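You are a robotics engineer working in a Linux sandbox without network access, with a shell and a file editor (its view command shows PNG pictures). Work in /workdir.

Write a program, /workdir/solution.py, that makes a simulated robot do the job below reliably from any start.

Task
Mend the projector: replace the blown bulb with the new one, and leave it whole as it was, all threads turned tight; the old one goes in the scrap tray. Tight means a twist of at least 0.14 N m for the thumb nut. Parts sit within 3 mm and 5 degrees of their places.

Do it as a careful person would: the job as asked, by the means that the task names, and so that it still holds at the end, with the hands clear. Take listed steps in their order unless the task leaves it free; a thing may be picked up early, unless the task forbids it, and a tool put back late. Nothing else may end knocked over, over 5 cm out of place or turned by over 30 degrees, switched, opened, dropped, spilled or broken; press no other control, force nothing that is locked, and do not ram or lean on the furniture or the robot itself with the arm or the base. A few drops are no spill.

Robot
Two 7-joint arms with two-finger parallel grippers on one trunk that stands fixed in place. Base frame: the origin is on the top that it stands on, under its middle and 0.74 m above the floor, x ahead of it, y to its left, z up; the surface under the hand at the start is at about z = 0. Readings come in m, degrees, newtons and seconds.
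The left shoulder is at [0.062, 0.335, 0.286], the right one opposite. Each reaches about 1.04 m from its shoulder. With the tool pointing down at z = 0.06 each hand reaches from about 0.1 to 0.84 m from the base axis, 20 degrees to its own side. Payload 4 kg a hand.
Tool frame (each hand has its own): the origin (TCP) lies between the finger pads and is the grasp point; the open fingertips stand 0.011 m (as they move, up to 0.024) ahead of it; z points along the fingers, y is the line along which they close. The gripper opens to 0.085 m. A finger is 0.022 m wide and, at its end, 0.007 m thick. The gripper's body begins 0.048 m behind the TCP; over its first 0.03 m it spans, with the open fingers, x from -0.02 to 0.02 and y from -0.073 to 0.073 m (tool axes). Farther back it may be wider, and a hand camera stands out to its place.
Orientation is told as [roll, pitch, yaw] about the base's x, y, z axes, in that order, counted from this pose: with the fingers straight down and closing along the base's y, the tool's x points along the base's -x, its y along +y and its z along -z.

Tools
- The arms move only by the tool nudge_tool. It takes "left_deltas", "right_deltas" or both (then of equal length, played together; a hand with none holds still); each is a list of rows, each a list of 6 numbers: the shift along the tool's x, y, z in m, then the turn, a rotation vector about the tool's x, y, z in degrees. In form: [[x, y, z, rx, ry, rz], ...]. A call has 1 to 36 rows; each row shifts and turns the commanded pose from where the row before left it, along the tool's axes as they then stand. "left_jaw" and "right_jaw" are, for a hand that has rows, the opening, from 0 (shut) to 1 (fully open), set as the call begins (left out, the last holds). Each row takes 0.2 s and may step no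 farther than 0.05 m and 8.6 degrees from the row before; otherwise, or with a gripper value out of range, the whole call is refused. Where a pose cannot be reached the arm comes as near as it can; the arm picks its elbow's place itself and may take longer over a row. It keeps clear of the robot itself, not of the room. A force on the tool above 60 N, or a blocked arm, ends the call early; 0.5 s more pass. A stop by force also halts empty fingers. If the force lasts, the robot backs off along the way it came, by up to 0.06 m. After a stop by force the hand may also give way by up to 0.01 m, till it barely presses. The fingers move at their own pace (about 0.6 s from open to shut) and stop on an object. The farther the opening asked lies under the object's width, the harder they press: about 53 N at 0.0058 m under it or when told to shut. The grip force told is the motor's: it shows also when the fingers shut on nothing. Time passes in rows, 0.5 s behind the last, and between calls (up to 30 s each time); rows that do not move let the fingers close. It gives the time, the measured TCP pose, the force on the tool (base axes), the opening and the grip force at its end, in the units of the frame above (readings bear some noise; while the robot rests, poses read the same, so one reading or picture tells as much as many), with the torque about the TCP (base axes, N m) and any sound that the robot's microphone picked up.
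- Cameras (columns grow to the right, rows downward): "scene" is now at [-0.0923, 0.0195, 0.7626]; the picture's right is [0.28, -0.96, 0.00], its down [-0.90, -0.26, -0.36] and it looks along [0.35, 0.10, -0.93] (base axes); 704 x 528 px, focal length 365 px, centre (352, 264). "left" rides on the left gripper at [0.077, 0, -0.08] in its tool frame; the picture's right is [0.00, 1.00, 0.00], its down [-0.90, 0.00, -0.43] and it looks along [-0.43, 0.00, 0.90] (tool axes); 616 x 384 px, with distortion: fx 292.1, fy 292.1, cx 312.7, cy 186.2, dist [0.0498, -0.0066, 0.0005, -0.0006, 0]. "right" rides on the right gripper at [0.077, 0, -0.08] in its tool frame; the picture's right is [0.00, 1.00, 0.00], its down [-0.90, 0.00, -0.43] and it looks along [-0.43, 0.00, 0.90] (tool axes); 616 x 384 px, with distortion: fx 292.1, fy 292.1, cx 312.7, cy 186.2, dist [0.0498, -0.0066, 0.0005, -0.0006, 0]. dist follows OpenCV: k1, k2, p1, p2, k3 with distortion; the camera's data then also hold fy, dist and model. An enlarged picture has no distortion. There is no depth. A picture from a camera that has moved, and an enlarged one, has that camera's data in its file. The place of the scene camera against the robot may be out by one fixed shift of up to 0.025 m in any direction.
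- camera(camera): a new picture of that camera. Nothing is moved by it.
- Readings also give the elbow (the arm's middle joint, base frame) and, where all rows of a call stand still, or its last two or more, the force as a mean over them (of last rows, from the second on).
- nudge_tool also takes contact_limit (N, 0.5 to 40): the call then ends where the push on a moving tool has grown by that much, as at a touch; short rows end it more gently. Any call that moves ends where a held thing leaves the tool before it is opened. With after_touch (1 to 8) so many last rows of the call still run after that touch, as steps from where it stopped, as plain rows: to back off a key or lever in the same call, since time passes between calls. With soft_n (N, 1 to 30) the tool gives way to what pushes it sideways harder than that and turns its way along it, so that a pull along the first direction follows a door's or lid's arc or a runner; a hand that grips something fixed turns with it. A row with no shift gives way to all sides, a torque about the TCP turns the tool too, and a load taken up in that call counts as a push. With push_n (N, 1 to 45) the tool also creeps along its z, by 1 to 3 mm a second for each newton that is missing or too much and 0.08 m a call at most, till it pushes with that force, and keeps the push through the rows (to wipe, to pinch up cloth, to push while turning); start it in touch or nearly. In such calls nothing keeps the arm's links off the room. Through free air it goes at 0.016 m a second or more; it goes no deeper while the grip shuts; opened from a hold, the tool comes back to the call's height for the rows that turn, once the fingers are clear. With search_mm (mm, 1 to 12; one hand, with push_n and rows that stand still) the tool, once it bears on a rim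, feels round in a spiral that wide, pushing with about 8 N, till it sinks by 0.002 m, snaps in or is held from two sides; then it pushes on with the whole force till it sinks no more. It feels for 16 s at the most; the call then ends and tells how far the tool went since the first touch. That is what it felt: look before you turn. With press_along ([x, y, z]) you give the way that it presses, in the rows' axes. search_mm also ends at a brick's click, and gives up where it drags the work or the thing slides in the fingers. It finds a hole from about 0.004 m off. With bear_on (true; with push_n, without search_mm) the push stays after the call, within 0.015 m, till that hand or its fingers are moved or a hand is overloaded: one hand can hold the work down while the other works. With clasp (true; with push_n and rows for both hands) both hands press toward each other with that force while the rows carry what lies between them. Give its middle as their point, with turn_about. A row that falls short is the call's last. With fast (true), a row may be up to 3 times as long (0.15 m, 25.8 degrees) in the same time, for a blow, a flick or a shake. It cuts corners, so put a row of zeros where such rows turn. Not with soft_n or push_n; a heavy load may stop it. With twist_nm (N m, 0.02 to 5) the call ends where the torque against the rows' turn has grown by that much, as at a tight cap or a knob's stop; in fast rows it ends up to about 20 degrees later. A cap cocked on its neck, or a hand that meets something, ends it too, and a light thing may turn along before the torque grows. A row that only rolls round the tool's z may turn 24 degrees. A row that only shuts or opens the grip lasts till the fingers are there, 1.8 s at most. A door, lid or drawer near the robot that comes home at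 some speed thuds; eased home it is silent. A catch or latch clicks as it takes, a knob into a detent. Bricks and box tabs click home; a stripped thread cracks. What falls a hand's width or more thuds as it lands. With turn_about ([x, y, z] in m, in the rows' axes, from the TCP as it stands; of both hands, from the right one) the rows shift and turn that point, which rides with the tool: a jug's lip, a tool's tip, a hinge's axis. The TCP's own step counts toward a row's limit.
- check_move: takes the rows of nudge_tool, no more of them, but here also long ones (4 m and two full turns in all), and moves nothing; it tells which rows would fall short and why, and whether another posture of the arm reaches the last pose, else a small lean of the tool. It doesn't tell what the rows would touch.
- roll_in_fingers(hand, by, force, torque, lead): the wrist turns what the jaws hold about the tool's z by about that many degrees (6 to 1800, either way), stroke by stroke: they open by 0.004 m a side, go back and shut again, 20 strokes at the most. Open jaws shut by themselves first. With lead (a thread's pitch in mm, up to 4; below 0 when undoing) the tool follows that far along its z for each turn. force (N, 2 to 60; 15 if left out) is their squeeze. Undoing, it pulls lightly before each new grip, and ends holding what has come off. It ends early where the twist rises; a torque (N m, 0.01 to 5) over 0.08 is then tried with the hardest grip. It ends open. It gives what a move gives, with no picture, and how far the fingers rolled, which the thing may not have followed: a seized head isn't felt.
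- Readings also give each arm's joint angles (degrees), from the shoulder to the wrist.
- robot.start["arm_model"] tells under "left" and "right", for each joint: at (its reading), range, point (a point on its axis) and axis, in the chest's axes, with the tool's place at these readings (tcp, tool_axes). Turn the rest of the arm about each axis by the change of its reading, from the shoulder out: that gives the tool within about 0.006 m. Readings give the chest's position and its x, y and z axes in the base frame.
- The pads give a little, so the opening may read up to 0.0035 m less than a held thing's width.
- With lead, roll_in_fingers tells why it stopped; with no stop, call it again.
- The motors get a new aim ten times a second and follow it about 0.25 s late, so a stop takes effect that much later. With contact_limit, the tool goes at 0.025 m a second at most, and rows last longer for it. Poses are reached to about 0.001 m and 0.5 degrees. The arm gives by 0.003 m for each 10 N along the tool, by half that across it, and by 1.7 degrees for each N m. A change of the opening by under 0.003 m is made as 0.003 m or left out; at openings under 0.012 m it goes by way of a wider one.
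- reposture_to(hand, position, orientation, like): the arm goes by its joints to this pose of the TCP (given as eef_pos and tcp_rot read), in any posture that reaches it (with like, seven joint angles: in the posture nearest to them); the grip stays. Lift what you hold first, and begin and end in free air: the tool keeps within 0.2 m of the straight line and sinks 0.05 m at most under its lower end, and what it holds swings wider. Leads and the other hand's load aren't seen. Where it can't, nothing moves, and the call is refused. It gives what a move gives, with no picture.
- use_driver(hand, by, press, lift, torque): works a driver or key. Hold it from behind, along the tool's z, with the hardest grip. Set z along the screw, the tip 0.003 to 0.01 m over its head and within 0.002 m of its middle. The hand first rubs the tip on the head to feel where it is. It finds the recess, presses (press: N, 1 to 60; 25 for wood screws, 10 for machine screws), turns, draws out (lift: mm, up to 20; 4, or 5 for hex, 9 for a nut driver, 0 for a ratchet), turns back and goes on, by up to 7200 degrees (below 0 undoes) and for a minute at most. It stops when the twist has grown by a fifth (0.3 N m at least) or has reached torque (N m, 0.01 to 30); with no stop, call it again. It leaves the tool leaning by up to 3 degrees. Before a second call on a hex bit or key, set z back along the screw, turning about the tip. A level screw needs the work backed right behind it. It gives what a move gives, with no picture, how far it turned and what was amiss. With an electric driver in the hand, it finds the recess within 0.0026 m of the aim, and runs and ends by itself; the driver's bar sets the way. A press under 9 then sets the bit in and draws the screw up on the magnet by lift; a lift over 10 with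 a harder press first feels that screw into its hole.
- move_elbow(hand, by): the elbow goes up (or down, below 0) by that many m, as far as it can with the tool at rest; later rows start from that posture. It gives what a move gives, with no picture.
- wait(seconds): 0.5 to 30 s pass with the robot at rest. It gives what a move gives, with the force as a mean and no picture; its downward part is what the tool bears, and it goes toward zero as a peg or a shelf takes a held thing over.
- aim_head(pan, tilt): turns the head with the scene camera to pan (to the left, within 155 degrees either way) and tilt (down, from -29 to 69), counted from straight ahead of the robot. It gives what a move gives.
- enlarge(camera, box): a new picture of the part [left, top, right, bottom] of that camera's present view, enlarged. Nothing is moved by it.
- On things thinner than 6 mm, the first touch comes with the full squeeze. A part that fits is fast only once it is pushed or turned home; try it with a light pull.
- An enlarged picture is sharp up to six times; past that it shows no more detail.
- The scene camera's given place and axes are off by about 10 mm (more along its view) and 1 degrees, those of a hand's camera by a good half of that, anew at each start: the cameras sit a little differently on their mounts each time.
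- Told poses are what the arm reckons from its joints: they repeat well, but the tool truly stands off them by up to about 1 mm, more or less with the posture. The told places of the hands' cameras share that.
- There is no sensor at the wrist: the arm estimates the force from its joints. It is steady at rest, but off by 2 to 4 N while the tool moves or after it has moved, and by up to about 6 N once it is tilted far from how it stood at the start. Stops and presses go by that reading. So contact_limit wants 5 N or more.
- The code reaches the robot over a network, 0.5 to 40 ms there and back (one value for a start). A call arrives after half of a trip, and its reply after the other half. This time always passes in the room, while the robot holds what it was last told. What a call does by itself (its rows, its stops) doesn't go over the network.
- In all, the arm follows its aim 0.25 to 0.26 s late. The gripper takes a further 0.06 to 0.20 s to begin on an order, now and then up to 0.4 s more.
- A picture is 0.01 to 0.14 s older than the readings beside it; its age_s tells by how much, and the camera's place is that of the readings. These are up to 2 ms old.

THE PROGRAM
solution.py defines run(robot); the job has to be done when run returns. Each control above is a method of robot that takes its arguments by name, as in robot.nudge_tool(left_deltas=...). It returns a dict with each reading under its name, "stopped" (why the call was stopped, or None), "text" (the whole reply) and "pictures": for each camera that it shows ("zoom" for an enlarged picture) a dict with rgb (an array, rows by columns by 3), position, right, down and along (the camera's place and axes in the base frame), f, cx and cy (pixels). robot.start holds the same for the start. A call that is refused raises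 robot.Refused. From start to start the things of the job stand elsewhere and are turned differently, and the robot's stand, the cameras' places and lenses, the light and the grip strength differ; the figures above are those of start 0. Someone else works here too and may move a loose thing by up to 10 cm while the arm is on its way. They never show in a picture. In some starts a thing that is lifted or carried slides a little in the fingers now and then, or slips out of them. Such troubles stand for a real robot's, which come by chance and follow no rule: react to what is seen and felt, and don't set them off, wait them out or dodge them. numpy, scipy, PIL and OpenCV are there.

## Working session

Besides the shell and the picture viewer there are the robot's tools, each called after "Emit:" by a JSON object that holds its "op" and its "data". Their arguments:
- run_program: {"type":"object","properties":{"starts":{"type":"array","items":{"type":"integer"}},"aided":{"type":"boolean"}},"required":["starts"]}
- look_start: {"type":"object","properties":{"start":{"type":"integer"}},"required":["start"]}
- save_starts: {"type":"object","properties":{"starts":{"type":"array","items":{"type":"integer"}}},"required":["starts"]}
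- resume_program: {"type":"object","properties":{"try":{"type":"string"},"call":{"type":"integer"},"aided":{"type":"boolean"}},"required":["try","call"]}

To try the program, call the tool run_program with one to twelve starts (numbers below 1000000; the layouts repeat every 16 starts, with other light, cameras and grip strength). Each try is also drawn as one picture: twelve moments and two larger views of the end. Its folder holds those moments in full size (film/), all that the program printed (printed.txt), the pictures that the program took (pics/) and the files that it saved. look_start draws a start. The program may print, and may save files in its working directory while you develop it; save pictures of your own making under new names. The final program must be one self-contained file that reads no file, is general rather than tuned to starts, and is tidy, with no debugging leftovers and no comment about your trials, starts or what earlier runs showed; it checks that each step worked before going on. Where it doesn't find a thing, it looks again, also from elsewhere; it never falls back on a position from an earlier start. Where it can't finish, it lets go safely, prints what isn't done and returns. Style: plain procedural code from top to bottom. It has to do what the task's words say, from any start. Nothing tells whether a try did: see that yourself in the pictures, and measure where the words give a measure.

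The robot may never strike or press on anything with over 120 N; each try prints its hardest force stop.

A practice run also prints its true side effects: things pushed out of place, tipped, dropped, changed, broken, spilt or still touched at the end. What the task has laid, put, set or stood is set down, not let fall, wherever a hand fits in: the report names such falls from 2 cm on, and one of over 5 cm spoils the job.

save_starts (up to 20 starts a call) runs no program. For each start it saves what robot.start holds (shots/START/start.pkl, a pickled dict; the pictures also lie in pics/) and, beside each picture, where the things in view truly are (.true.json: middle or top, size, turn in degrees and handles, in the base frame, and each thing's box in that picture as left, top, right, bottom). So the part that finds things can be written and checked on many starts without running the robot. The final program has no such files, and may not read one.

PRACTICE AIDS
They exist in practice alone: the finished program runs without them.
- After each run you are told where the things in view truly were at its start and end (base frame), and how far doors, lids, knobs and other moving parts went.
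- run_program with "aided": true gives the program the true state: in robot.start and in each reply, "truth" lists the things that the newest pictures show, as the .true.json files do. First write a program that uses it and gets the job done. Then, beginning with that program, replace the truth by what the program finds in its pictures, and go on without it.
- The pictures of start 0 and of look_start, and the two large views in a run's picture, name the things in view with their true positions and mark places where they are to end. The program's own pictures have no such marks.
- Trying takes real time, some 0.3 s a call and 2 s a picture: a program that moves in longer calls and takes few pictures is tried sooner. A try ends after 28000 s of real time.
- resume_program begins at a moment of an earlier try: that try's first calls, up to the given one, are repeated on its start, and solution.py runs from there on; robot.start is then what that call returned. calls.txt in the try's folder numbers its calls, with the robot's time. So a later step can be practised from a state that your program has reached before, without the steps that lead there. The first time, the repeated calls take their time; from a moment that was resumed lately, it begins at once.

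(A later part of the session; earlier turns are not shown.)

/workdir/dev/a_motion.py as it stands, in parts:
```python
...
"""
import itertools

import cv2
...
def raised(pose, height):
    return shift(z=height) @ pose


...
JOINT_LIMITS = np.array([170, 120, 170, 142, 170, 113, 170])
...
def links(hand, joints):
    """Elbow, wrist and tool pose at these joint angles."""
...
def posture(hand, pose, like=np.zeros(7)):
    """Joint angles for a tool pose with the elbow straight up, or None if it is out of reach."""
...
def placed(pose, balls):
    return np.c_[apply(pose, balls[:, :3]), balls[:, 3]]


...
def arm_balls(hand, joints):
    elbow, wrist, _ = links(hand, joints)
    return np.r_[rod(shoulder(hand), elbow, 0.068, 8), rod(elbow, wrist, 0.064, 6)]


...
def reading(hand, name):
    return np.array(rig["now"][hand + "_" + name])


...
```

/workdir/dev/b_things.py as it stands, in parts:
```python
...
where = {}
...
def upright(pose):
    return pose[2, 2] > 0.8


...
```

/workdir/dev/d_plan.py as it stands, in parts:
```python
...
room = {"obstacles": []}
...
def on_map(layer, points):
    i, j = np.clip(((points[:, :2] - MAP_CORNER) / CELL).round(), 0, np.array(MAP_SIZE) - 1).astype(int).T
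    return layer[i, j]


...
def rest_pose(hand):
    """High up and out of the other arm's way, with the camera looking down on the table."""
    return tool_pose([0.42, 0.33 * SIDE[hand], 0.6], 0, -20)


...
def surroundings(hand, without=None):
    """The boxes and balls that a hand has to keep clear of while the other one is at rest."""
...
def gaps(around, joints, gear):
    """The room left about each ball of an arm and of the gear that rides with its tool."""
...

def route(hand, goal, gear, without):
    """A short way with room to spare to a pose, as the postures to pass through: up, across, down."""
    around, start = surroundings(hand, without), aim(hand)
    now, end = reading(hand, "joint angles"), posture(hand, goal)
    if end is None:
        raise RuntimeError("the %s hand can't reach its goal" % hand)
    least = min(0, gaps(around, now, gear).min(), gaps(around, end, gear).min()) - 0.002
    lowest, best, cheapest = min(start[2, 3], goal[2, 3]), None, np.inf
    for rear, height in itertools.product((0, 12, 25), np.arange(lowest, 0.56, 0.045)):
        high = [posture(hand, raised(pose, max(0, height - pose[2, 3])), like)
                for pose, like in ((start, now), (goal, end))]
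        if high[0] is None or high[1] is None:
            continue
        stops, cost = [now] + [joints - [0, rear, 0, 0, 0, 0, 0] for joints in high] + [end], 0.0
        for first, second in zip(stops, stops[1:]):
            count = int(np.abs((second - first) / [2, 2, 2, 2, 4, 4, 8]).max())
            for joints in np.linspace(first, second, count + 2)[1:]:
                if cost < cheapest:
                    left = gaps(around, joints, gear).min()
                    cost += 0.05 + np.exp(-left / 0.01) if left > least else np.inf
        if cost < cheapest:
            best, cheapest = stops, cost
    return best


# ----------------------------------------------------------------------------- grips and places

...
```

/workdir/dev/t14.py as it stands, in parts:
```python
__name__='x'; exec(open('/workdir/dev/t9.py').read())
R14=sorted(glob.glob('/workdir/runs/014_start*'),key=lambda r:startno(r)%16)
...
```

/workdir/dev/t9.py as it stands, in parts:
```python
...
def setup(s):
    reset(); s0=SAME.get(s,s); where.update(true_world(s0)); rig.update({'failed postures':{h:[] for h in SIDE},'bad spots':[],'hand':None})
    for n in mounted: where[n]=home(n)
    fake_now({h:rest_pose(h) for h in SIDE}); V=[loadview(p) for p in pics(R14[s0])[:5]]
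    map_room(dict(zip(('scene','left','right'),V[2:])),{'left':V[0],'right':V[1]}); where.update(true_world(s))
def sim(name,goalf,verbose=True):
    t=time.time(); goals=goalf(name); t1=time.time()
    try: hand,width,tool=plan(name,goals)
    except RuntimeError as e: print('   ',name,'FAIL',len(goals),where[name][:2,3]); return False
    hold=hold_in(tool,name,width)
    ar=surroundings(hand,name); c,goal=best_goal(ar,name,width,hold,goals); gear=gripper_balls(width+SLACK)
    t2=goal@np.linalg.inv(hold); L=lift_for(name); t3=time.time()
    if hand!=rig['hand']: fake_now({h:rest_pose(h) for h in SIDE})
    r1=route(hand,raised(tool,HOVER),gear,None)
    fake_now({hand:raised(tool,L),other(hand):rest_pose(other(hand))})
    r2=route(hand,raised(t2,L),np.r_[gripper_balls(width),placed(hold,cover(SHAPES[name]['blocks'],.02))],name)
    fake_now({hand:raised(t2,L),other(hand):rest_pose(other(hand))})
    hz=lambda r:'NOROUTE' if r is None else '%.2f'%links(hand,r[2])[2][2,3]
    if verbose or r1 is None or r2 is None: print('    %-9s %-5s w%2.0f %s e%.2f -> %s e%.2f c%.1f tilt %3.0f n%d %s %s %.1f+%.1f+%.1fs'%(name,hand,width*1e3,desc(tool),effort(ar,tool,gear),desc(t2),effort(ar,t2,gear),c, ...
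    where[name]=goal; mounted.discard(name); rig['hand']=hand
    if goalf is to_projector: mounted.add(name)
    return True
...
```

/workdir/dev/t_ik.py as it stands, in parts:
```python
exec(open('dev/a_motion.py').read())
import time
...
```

View /workdir/pics/a.png

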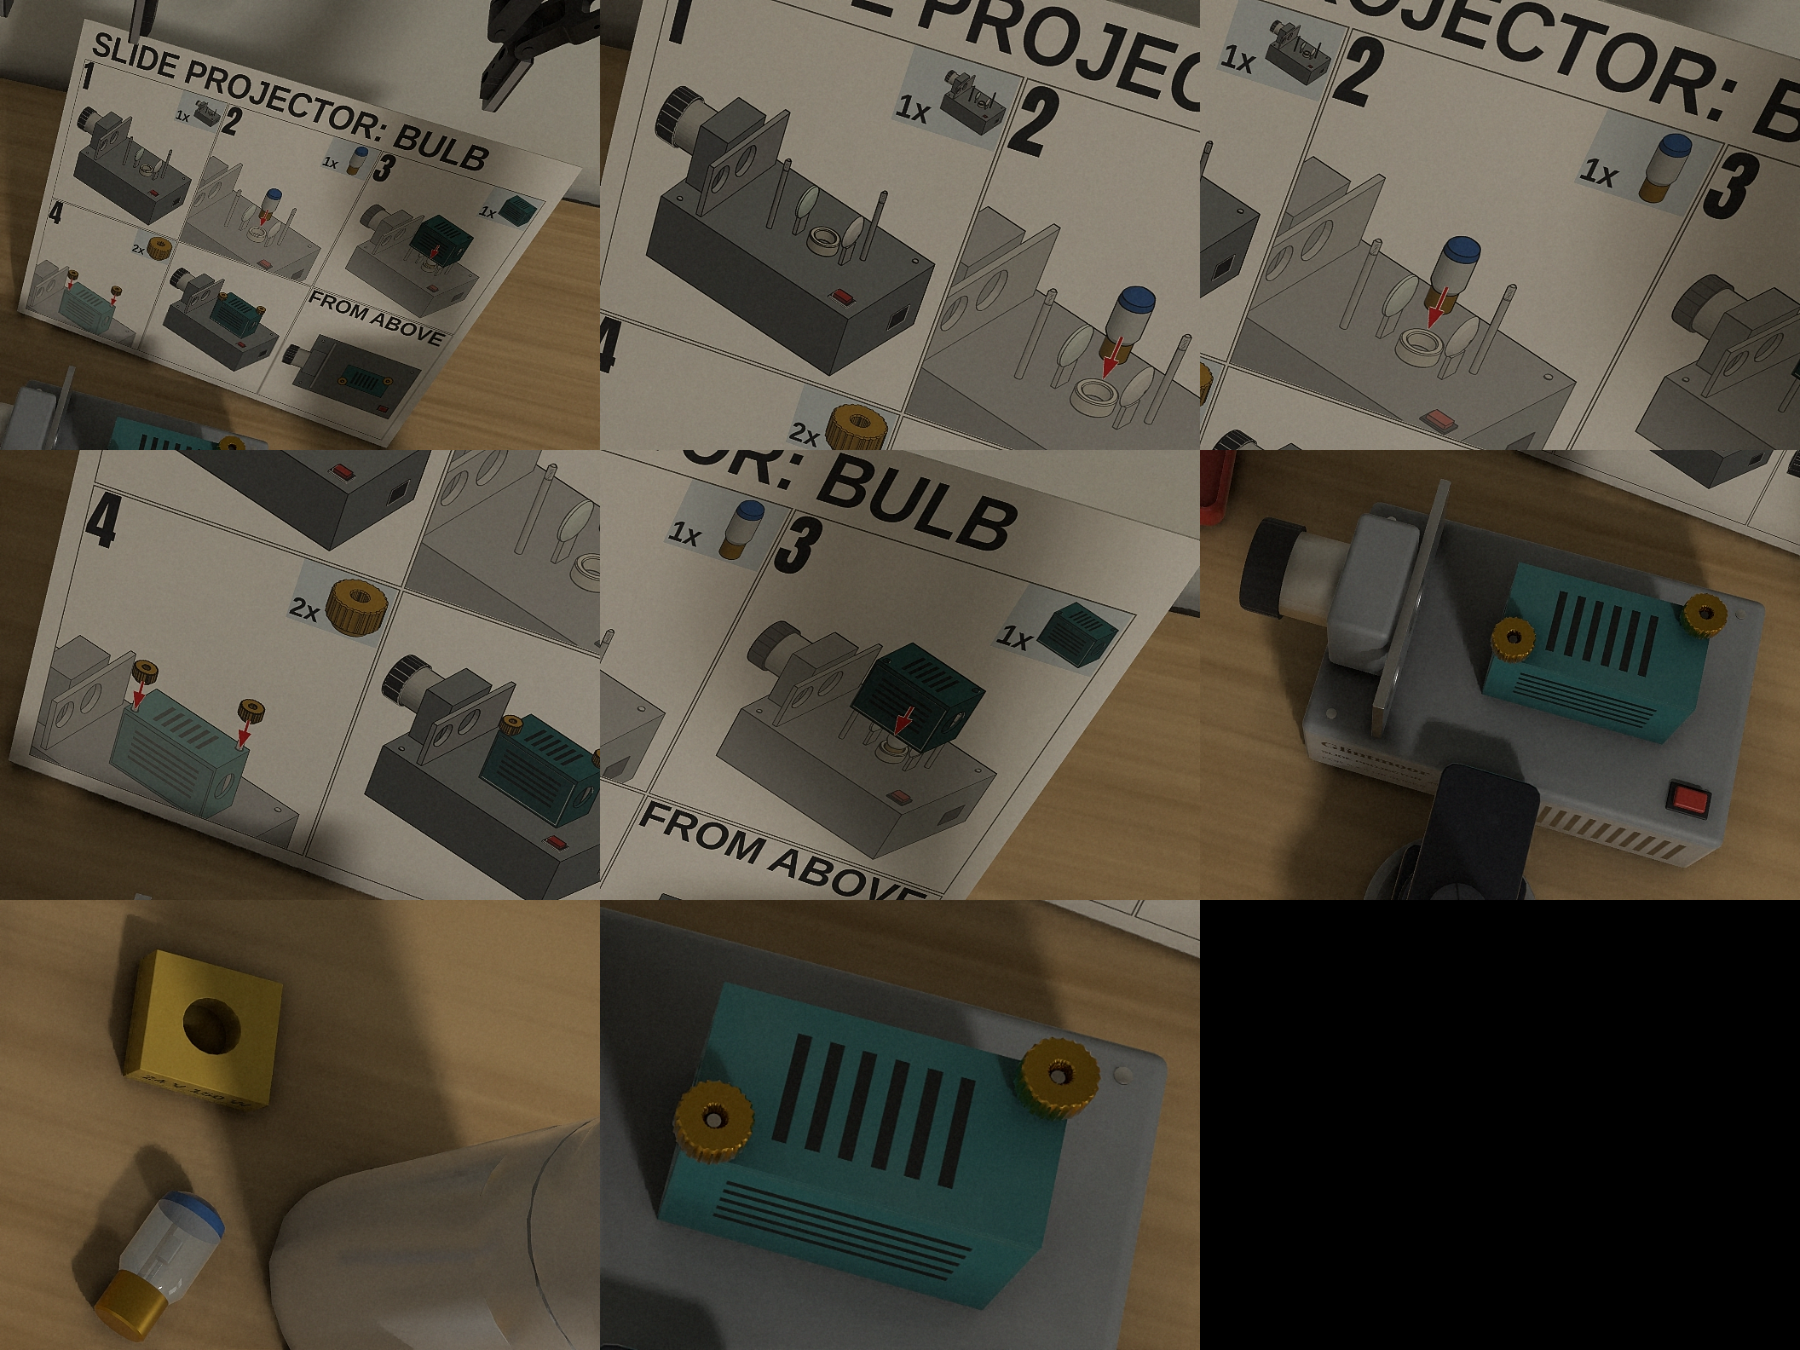

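```bash
cd /workdir; python - <<'E'
import re
s=open('dev/d_plan.py').read()
a=s.index('def route('); b=s.index('# ----------------------------------------------------------------------------- grips and places')
new='''def waypoints(around, ends, gear):
    """Postures that a way may pass through: above and about its ends, and the one at rest."""
    hand, dice = around["hand"], np.random.default_rng(0)
    postures = [posture(hand, rest_pose(hand))]
    for joints in ends:
        postures += [posture(hand, raised(links(hand, joints)[2], height), joints) for height in (0.04, 0.1, 0.2)]
        postures += [joints - [0, back, 0, out, 0, 0, 0] for back, out in ((15, 0), (0, 15), (15, 15), (30, 0))]
        middles = joints + dice.uniform(0, 0.5, (40, 1)) * (sum(ends) - 2 * joints) - [0, 10, 0, 5, 0, 0, 0]
        postures += list(middles + dice.normal(size=(40, 7)) * [12, 10, 0, 14, 25, 20, 30])
    return [joints for joints in postures if joints is not None and (np.abs(joints) < JOINT_LIMITS).all()
            and joints[3] > 20 and links(hand, joints)[2][2, 2] < 0 and gaps(around, joints, gear).min() > 0.01]


def strides(first, second):
    return np.abs((second - first) / [2, 2, 2, 2, 4, 4, 8]).max()


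def crowding(around, first, second, gear, least):
    """How near to things the arm passes between two postures; infinite if nearer than least."""
    total = 0.0
    for joints in np.linspace(second, first, int(strides(first, second)) + 1, endpoint=False):
        left = gaps(around, joints, gear).min()
        if left < least:
            return np.inf
        total += 40 * np.exp(-left / 0.01)
    return total


def route(hand, goal, gear, without):
    """A short way with room to spare to a pose, as the postures to pass through."""
    around, now, end = surroundings(hand, without), reading(hand, "joint angles"), posture(hand, goal)
    if end is None:
        raise RuntimeError("the %s hand can't reach its goal" % hand)
    least = min(0.004, gaps(around, now, gear).min(), gaps(around, end, gear).min()) - 0.002
    stops = [now, end] + waypoints(around, (now, end), gear)
    queue, reached = [(0.0, 0.0, True, [0])], set()
    while queue:
        estimate, cost, checked, way = heapq.heappop(queue)
        last = way[-1]
        if last in reached:
            continue
        if not checked:
            extra = crowding(around, stops[way[-2]], stops[last], gear, least)
            if extra < np.inf:
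                heapq.heappush(queue, (estimate + extra, cost + extra, True, way))
        elif last == 1:
            return [stops[index] for index in way]
        else:
            reached.add(last)
            for index, joints in enumerate(stops):
                so_far = cost + 8 + strides(stops[last], joints)
                heapq.heappush(queue, (so_far + 1.5 * strides(joints, end) + 8 * (index != 1), so_far, False,
                                       way + [index]))
    raise RuntimeError("the %s hand has no clear way to its goal" % hand)


'''
s=s[:a]+new+s[b:]
open('dev/d_plan.py','w').write(s)
s=open('dev/a_motion.py').read().replace('import itertools\n','import heapq\nimport itertools\n'); open('dev/a_motion.py','w').write(s)
s=open('dev/t9.py').read()
s=s.replace("def sim(name","def RT(*a):\n    try: return route(*a)\n    except RuntimeError as e: return None\ndef sim(name").replace("r1=route(","r1=RT(").replace("r2=route(","r2=RT(")
s=s.replace("hz=lambda r:'NOROUTE' if r is None else '%.2f'%links(hand,r[2])[2][2,3]","hz=lambda r:'NOROUTE' if r is None else '%d/%d/%.2f'%(len(r)-1,sum(strides(a,b) for a,b in zip(r,r[1:])),max(links(hand,q)[2][2,3] for q in r))")
s=s.replace("if verbose or r1 is None","if verbose or time.time()-t3>3 or r1 is None")
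open('dev/t9.py','w').write(s)
E
time python dev/t9.py 0 1 3 6 7 10 11 12
```

```text
0
    new bulb  left  w25 (0.05,-0.24) h 155 l 15 r-10 e0.98 -> (0.24,-0.41) h  80 l 15 r -0 e0.24 c7.3 tilt  90 n14 NOROUTE NOROUTE 0.7+0.1+0.9s
    new bulb  right w25 (0.24,-0.42) h-100 l 30 r  0 e0.66 -> (0.27,-0.34) h 100 l-60 r  0 e0.22 c1.6 tilt   0 n14 1/40/0.60 5/62/0.21 0.8+0.1+1.5s
    old bulb  left  w25 (0.15,-0.04) h -90 l -0 r  0 e0.37 -> (0.26,0.30) h-120 l-60 r -0 e0.61 c2.1 tilt  60 n10 3/46/0.46 5/77/0.61 0.0+0.2+3.4s
    new bulb  left  w25 (0.27,-0.32) h-105 l -0 r  0 e0.24 -> (0.15,-0.04) h -90 l -0 r  0 e0.37 c0.4 tilt   0 n1 NOROUTE 3/42/0.30 0.0+0.1+2.9s
    hood      left  w54 (0.48,0.28) h  60 l -0 r  0 e0.02 -> (0.15,-0.04) h -90 l -0 r  0 e0.14 c0.1 tilt   0 n0 3/38/0.50 4/48/0.45 0.0+0.0+4.2s
    front nut right w22 (0.00,0.16) h 150 l -0 r  0 e0.30 -> (0.13,0.01) h -15 l -0 r  0 e0.23 c0.2 tilt   0 n1 3/56/0.60 2/25/0.31 0.0+0.1+3.1s
1
    new bulb  left  w25 (0.28,0.12) h -54 l 30 r  0 e0.31 -> (0.24,0.52) h 100 l 30 r -0 e0.23 c6.8 tilt  90 n10 1/24/0.60 2/56/0.26 0.5+0.2+0.5s
    new bulb  right w25 (0.24,0.50) h 100 l-60 r  0 e0.38 -> (-0.02,0.21) h -60 l 30 r -0 e0.40 c2.1 tilt   0 n10 1/33/0.60 3/90/0.60 0.5+0.2+0.6s
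    old bulb  right w25 (0.15,0.14) h  90 l -0 r  0 e0.36 -> (0.18,-0.18) h 180 l-60 r -0 e0.69 c2.2 tilt  60 n10 1/39/0.60 3/50/0.65 0.0+0.2+0.7s
    hood      left  w54 (-0.03,-0.17) h 160 l -0 r  0 e0.15 -> (0.15,0.14) h -90 l -0 r  0 e0.60 c0.5 tilt   0 n0 2/53/0.60 2/36/0.41 0.0+0.0+4.6s
3
    new bulb  left  w25 (0.24,-0.21) h-104 l 15 r  0 e0.32 -> (0.27,-0.41) h 140 l 15 r -0 e0.42 c7.0 tilt  90 n24 3/48/0.60 3/43/0.34 0.9+0.5+2.5s
    new bulb  right w25 (0.28,-0.42) h -40 l 30 r  0 e0.25 -> (0.49,0.20) h -20 l-60 r -0 e0.10 c1.4 tilt   0 n24 2/32/0.60 4/87/0.60 0.8+0.2+0.9s
    old bulb  left  w25 (0.15,-0.04) h -90 l -0 r  0 e0.37 -> (0.29,0.32) h-120 l-60 r -0 e0.62 c2.1 tilt  60 n10 2/13/0.23 4/63/0.62 0.0+0.3+1.1s
    new bulb  left  w25 (0.51,0.19) h  60 l -0 r  0 e0.05 -> (0.15,-0.04) h -90 l -0 r  0 e0.37 c0.4 tilt   0 n1 4/51/0.20 4/45/0.29 0.0+0.2+4.7s
    rear nut  right w22 (0.00,0.16) h 150 l -0 r  0 e0.30 -> (0.17,-0.08) h -15 l -0 r  0 e0.31 c0.3 tilt   0 n1 3/56/0.60 2/25/0.31 0.0+0.1+3.2s
6
    new bulb  left  w25 (0.28,-0.12) h 177 l -0 r 10 e0.78 -> (0.30,-0.28) h -80 l -0 r -0 e0.16 c6.4 tilt  90 n35 2/46/0.60 2/18/0.23 1.1+0.2+2.2s
    new bulb  left  w25 (0.30,-0.28) h 100 l 30 r  0 e0.21 -> (0.31,-0.25) h -20 l-60 r  0 e0.14 c1.3 tilt   0 n35 2/26/0.12 1/21/0.10 1.0+0.5+0.2s
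    old bulb  left  w25 (0.15,-0.04) h -90 l -0 r  0 e0.37 -> (0.31,0.31) h-100 l-60 r -0 e0.63 c2.1 tilt  60 n10 3/38/0.32 5/64/0.61 0.0+0.2+3.9s
    hood      left  w54 (0.54,0.19) h  60 l -0 r  0 e0.02 -> (0.15,-0.04) h -90 l -0 r  0 e0.14 c0.1 tilt   0 n0 3/34/0.41 4/43/0.47 0.0+0.0+4.9s
7
    new bulb  right w25 (0.11,0.14) h  90 l -0 r  0 e0.27 -> (0.04,0.13) h-160 l -0 r -0 e0.31 c6.6 tilt  90 n28 1/42/0.60 1/12/0.09 0.8+0.3+0.1s
    new bulb  right w25 (0.04,0.13) h  20 l 30 r  0 e0.22 -> (0.02,0.16) h 180 l-60 r  0 e0.21 c1.2 tilt   0 n28 2/27/0.27 2/25/0.32 0.8+0.3+0.4s
    old bulb  right w25 (0.20,-0.01) h  90 l -0 r  0 e0.39 -> (0.28,-0.34) h 100 l-60 r -0 e0.58 c2.1 tilt  60 n10 2/44/0.40 4/73/0.56 0.0+0.2+2.0s
    new bulb  right w25 (0.00,0.16) h -30 l -0 r  0 e0.10 -> (0.20,-0.01) h  90 l -0 r  0 e0.39 c0.4 tilt   0 n1 4/74/0.16 3/28/0.49 0.0+0.2+3.7s
10
    new bulb  right w60 (0.07,0.20) h-134 l 15 r  0 e0.52 -> (0.33,0.34) h 170 l 15 r -0 e0.17 c7.0 tilt  90 n38 2/61/0.60 4/37/0.46 1.1+0.1+3.1s
    new bulb  left  w25 (0.33,0.35) h  80 l 30 r  0 e0.29 -> (0.31,0.51) h 120 l-60 r -0 e0.14 c1.7 tilt   0 n38 1/35/0.60 2/23/0.18 0.9+0.7+0.1s
    old bulb  left  w25 (0.20,0.14) h -90 l 15 r  0 e0.53 -> (0.14,-0.19) h 160 l-45 r -0 e0.43 c1.9 tilt  60 n10 1/34/0.60 3/39/0.29 0.0+0.3+0.6s
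11
    new bulb  right w60 (0.02,0.17) h  13 l -5 r  0 e1.14 -> (0.30,0.37) h  70 l -5 r  0 e0.17 c6.9 tilt  90 n13 3/50/0.60 4/40/0.28 0.6+0.1+3.3s
    new bulb  left  w25 (0.31,0.37) h -20 l 30 r  0 e0.20 -> (0.30,0.33) h-100 l-60 r -0 e0.17 c1.6 tilt   0 n13 1/30/0.60 3/40/0.35 0.6+0.1+0.4s
    old bulb  right w25 (0.15,0.14) h  90 l -0 r  0 e0.36 -> (0.10,-0.18) h 180 l-60 r -0 e0.64 c2.1 tilt  60 n10 1/39/0.60 4/50/0.54 0.0+0.2+1.5s
    hood      left  w54 (-0.06,0.64) h  20 l -0 r  0 e0.12 -> (0.15,0.14) h -90 l -0 r  0 e0.60 c0.5 tilt   0 n0 2/60/0.60 2/88/0.47 0.0+0.0+4.6s
12
    new bulb  left  w25 (0.12,-0.19) h  13 l 15 r-10 e0.52 -> (0.33,-0.26) h-180 l 15 r -0 e0.12 c6.3 tilt  90 n56 2/37/0.60 2/22/0.21 1.4+0.1+0.2s
    new bulb  right w25 (0.34,-0.26) h   0 l 30 r  0 e0.18 -> (0.36,-0.25) h 100 l-60 r  0 e0.13 c1.1 tilt   0 n56 1/26/0.60 2/22/0.16 1.5+1.0+0.1s
    old bulb  left  w25 (0.15,-0.04) h -90 l -0 r  0 e0.37 -> (0.21,0.27) h-120 l-60 r -0 e0.69 c2.2 tilt  60 n10 2/13/0.23 NOROUTE 0.0+0.2+1.1s
    new bulb  left  w25 (0.36,-0.23) h-150 l -0 r  0 e0.03 -> (0.15,-0.04) h -90 l -0 r  0 e0.37 c0.4 tilt   0 n1 NOROUTE 2/27/0.29 0.0+0.2+2.3s
    front nut right w22 (0.00,0.16) h 150 l -0 r  0 e0.30 -> (0.13,0.01) h -15 l -0 r  0 e0.23 c0.2 tilt   0 n1 3/56/0.60 2/25/0.31 0.0+0.1+3.3s
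real	2m47.352s
user	2m45.480s
sys	0m0.931s
```

```bash
cd /workdir; cat > dev/t16.py <<'E'
import sys; sys.argv=sys.argv[:1]
__name__='x'
exec(open('/workdir/dev/t9.py').read())
def detail(around,joints,gear):
    hand = around["hand"]
    tool, arm = placed(links(hand, joints)[2], gear), arm_balls(hand, joints)
    balls = np.r_[tool, arm[2:]]; middles = balls[:, :3]
    local = middles @ around["frames"][:, :3].T + around["frames"][:, 3]
    beyond = np.maximum(np.abs(local) - around["halves"], 0).reshape(len(balls), -1, 3)
    left = [middles[:, 2], np.sqrt((beyond ** 2).sum(axis=2).min(axis=1)),(cdist(middles, around["balls"][:, :3]) - around["balls"][:, 3]).min(axis=1)]
    left += [np.hypot(on_map(layer, middles), np.maximum(middles[:, 2] - height, 0)) for height, layer in room["obstacles"]]
    own = np.r_[around["column"], arm[:6]]
    left.append(np.r_[(cdist(tool[:, :3], own[:, :3]) - own[:, 3]).min(axis=1), np.ones(len(arm) - 2)])
    L=np.array(left)-balls[:,3]
    return ' '.join('%s %.0f(%d)'%(n,l.min()*1e3,l.argmin()) for n,l in zip('table box ball wall clutter self'.split(),L))
def RT(hand,goal,gear,without):
    try: return route(hand,goal,gear,without)
    except RuntimeError as e:
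        ar=surroundings(hand,without); now=reading(hand,'joint angles'); end=posture(hand,goal)
        print('now',now.round(),detail(ar,now,gear)); print('end',end.round(),detail(ar,end,gear),len(waypoints(ar,(now,end),gear)))
        for h in(.04,.1,.2):
            q=posture(hand,raised(goal,h)); print(h,None if q is None else detail(ar,q,gear))
for s in (0,12):
    setup(s); print(s)
    for k in range(3):
        if not upright(where['new bulb']): sim('new bulb',to_table)
    for n in('front nut','rear nut','hood'): sim(n,to_table,False)
    sim('old bulb',to_tray); sim('new bulb',to_projector,False)
E
python dev/t16.py
```

```text
0
now [ -0.  -0.   0.  54.   0. 106.   0.] table 338(44) box 249(44) ball 207(49) wall 174(44) clutter 139(44) self 201(4)
end [97. 40.  0. 95. 21. 33. 90.] table 64(12) box 40(12) ball 5(31) wall 166(53) clutter 148(44) self 188(11) 54
0.04 table 104(12) box 80(12) ball 4(31) wall 164(53) clutter 145(44) self 192(11)
0.1 table 164(12) box 125(12) ball -13(43) wall 162(53) clutter 142(44) self 201(11)
0.2 table 264(12) box 187(12) ball -14(31) wall 160(53) clutter 140(44) self 222(11)
now [97. 40.  0. 95. 21. 33. 90.] table 46(76) box 44(79) ball 5(71) wall 166(89) clutter 148(80) self 188(11)
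end [  74.   66.    0.   36.   -7.   65. -151.] table 48(72) box 123(68) ball 52(90) wall 255(4) clutter 38(7) self 280(11) 17
0.04 table 88(68) box 137(80) ball 54(90) wall 255(4) clutter 39(7) self 283(11)
0.1 None
0.2 None
    new bulb  left  w25 (0.05,-0.24) h 155 l 15 r-10 e0.98 -> (0.24,-0.41) h  80 l 15 r -0 e0.24 c7.3 tilt  90 n14 NOROUTE NOROUTE 0.7+0.1+1.0s
    new bulb  right w25 (0.24,-0.42) h-100 l 30 r  0 e0.66 -> (0.27,-0.34) h 100 l-60 r  0 e0.22 c1.6 tilt   0 n14 1/40/0.60 5/62/0.21 0.7+0.1+1.3s
    old bulb  left  w25 (0.15,-0.04) h -90 l -0 r  0 e0.37 -> (0.26,0.30) h-120 l-60 r -0 e0.61 c2.1 tilt  60 n10 3/46/0.46 5/77/0.61 0.0+0.2+3.6s
now [-31.  49.   0. 118. 154. -71.  -6.] table 78(14) box 29(14) ball 327(44) wall 74(11) clutter 50(11) self 109(5)
end [72. 63.  0. 38.  0. 80. 33.] table 89(14) box 29(14) ball 70(7) wall 258(44) clutter 22(43) self 278(11) 23
0.04 table 129(12) box 69(13) ball 71(7) wall 258(44) clutter 22(43) self 282(11)
0.1 None
0.2 None
    new bulb  left  w25 (0.27,-0.32) h-105 l -0 r  0 e0.24 -> (0.15,-0.04) h -90 l -0 r  0 e0.37 c0.4 tilt   0 n1 NOROUTE 3/42/0.30 0.0+0.1+2.8s
12
    new bulb  left  w25 (0.12,-0.19) h  13 l 15 r-10 e0.52 -> (0.33,-0.26) h-180 l 15 r -0 e0.12 c6.3 tilt  90 n56 2/37/0.60 2/22/0.21 1.3+0.1+0.2s
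    new bulb  right w25 (0.34,-0.26) h   0 l 30 r  0 e0.18 -> (0.36,-0.25) h 100 l-60 r  0 e0.13 c1.1 tilt   0 n56 1/26/0.60 2/22/0.16 1.3+1.0+0.1s
now [ 76.  18.   0. 108.   0.  54.  14.] table 126(44) box 0(44) ball 90(42) wall 216(80) clutter 157(80) self 161(11)
end [-31.  48.   0. 128. 152. -63.  -2.] table 50(68) box 28(76) ball 249(52) wall 90(11) clutter 62(41) self 71(36) 29
0.04 table 90(72) box 51(44) ball 251(52) wall 90(11) clutter 62(41) self 59(5)
0.1 table 150(68) box 61(44) ball 260(52) wall 90(11) clutter 62(41) self 44(5)
0.2 table 250(68) box 126(68) ball 274(52) wall 90(11) clutter 78(43) self 35(40)
    old bulb  left  w25 (0.15,-0.04) h -90 l -0 r  0 e0.37 -> (0.21,0.27) h-120 l-60 r -0 e0.69 c2.2 tilt  60 n10 2/13/0.23 NOROUTE 0.0+0.2+1.2s
now [-31.  48.   0. 128. 152. -63.  -2.] table 78(15) box 29(15) ball 286(12) wall 90(11) clutter 62(41) self 66(28)
end [62. 54.  0. 57.  0. 69. 88.] table 89(13) box 29(15) ball 110(11) wall 260(11) clutter 61(4) self 256(11) 24
0.04 table 129(12) box 69(12) ball 75(11) wall 260(11) clutter 61(4) self 260(11)
0.1 table 189(13) box 129(15) ball 28(11) wall 260(11) clutter 69(4) self 269(11)
0.2 table 289(12) box 165(44) ball -28(11) wall 260(11) clutter 104(14) self 267(42)
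    new bulb  left  w25 (0.36,-0.23) h-150 l -0 r  0 e0.03 -> (0.15,-0.04) h -90 l -0 r  0 e0.37 c0.4 tilt   0 n1 NOROUTE 2/27/0.29 0.0+0.3+2.4s
```

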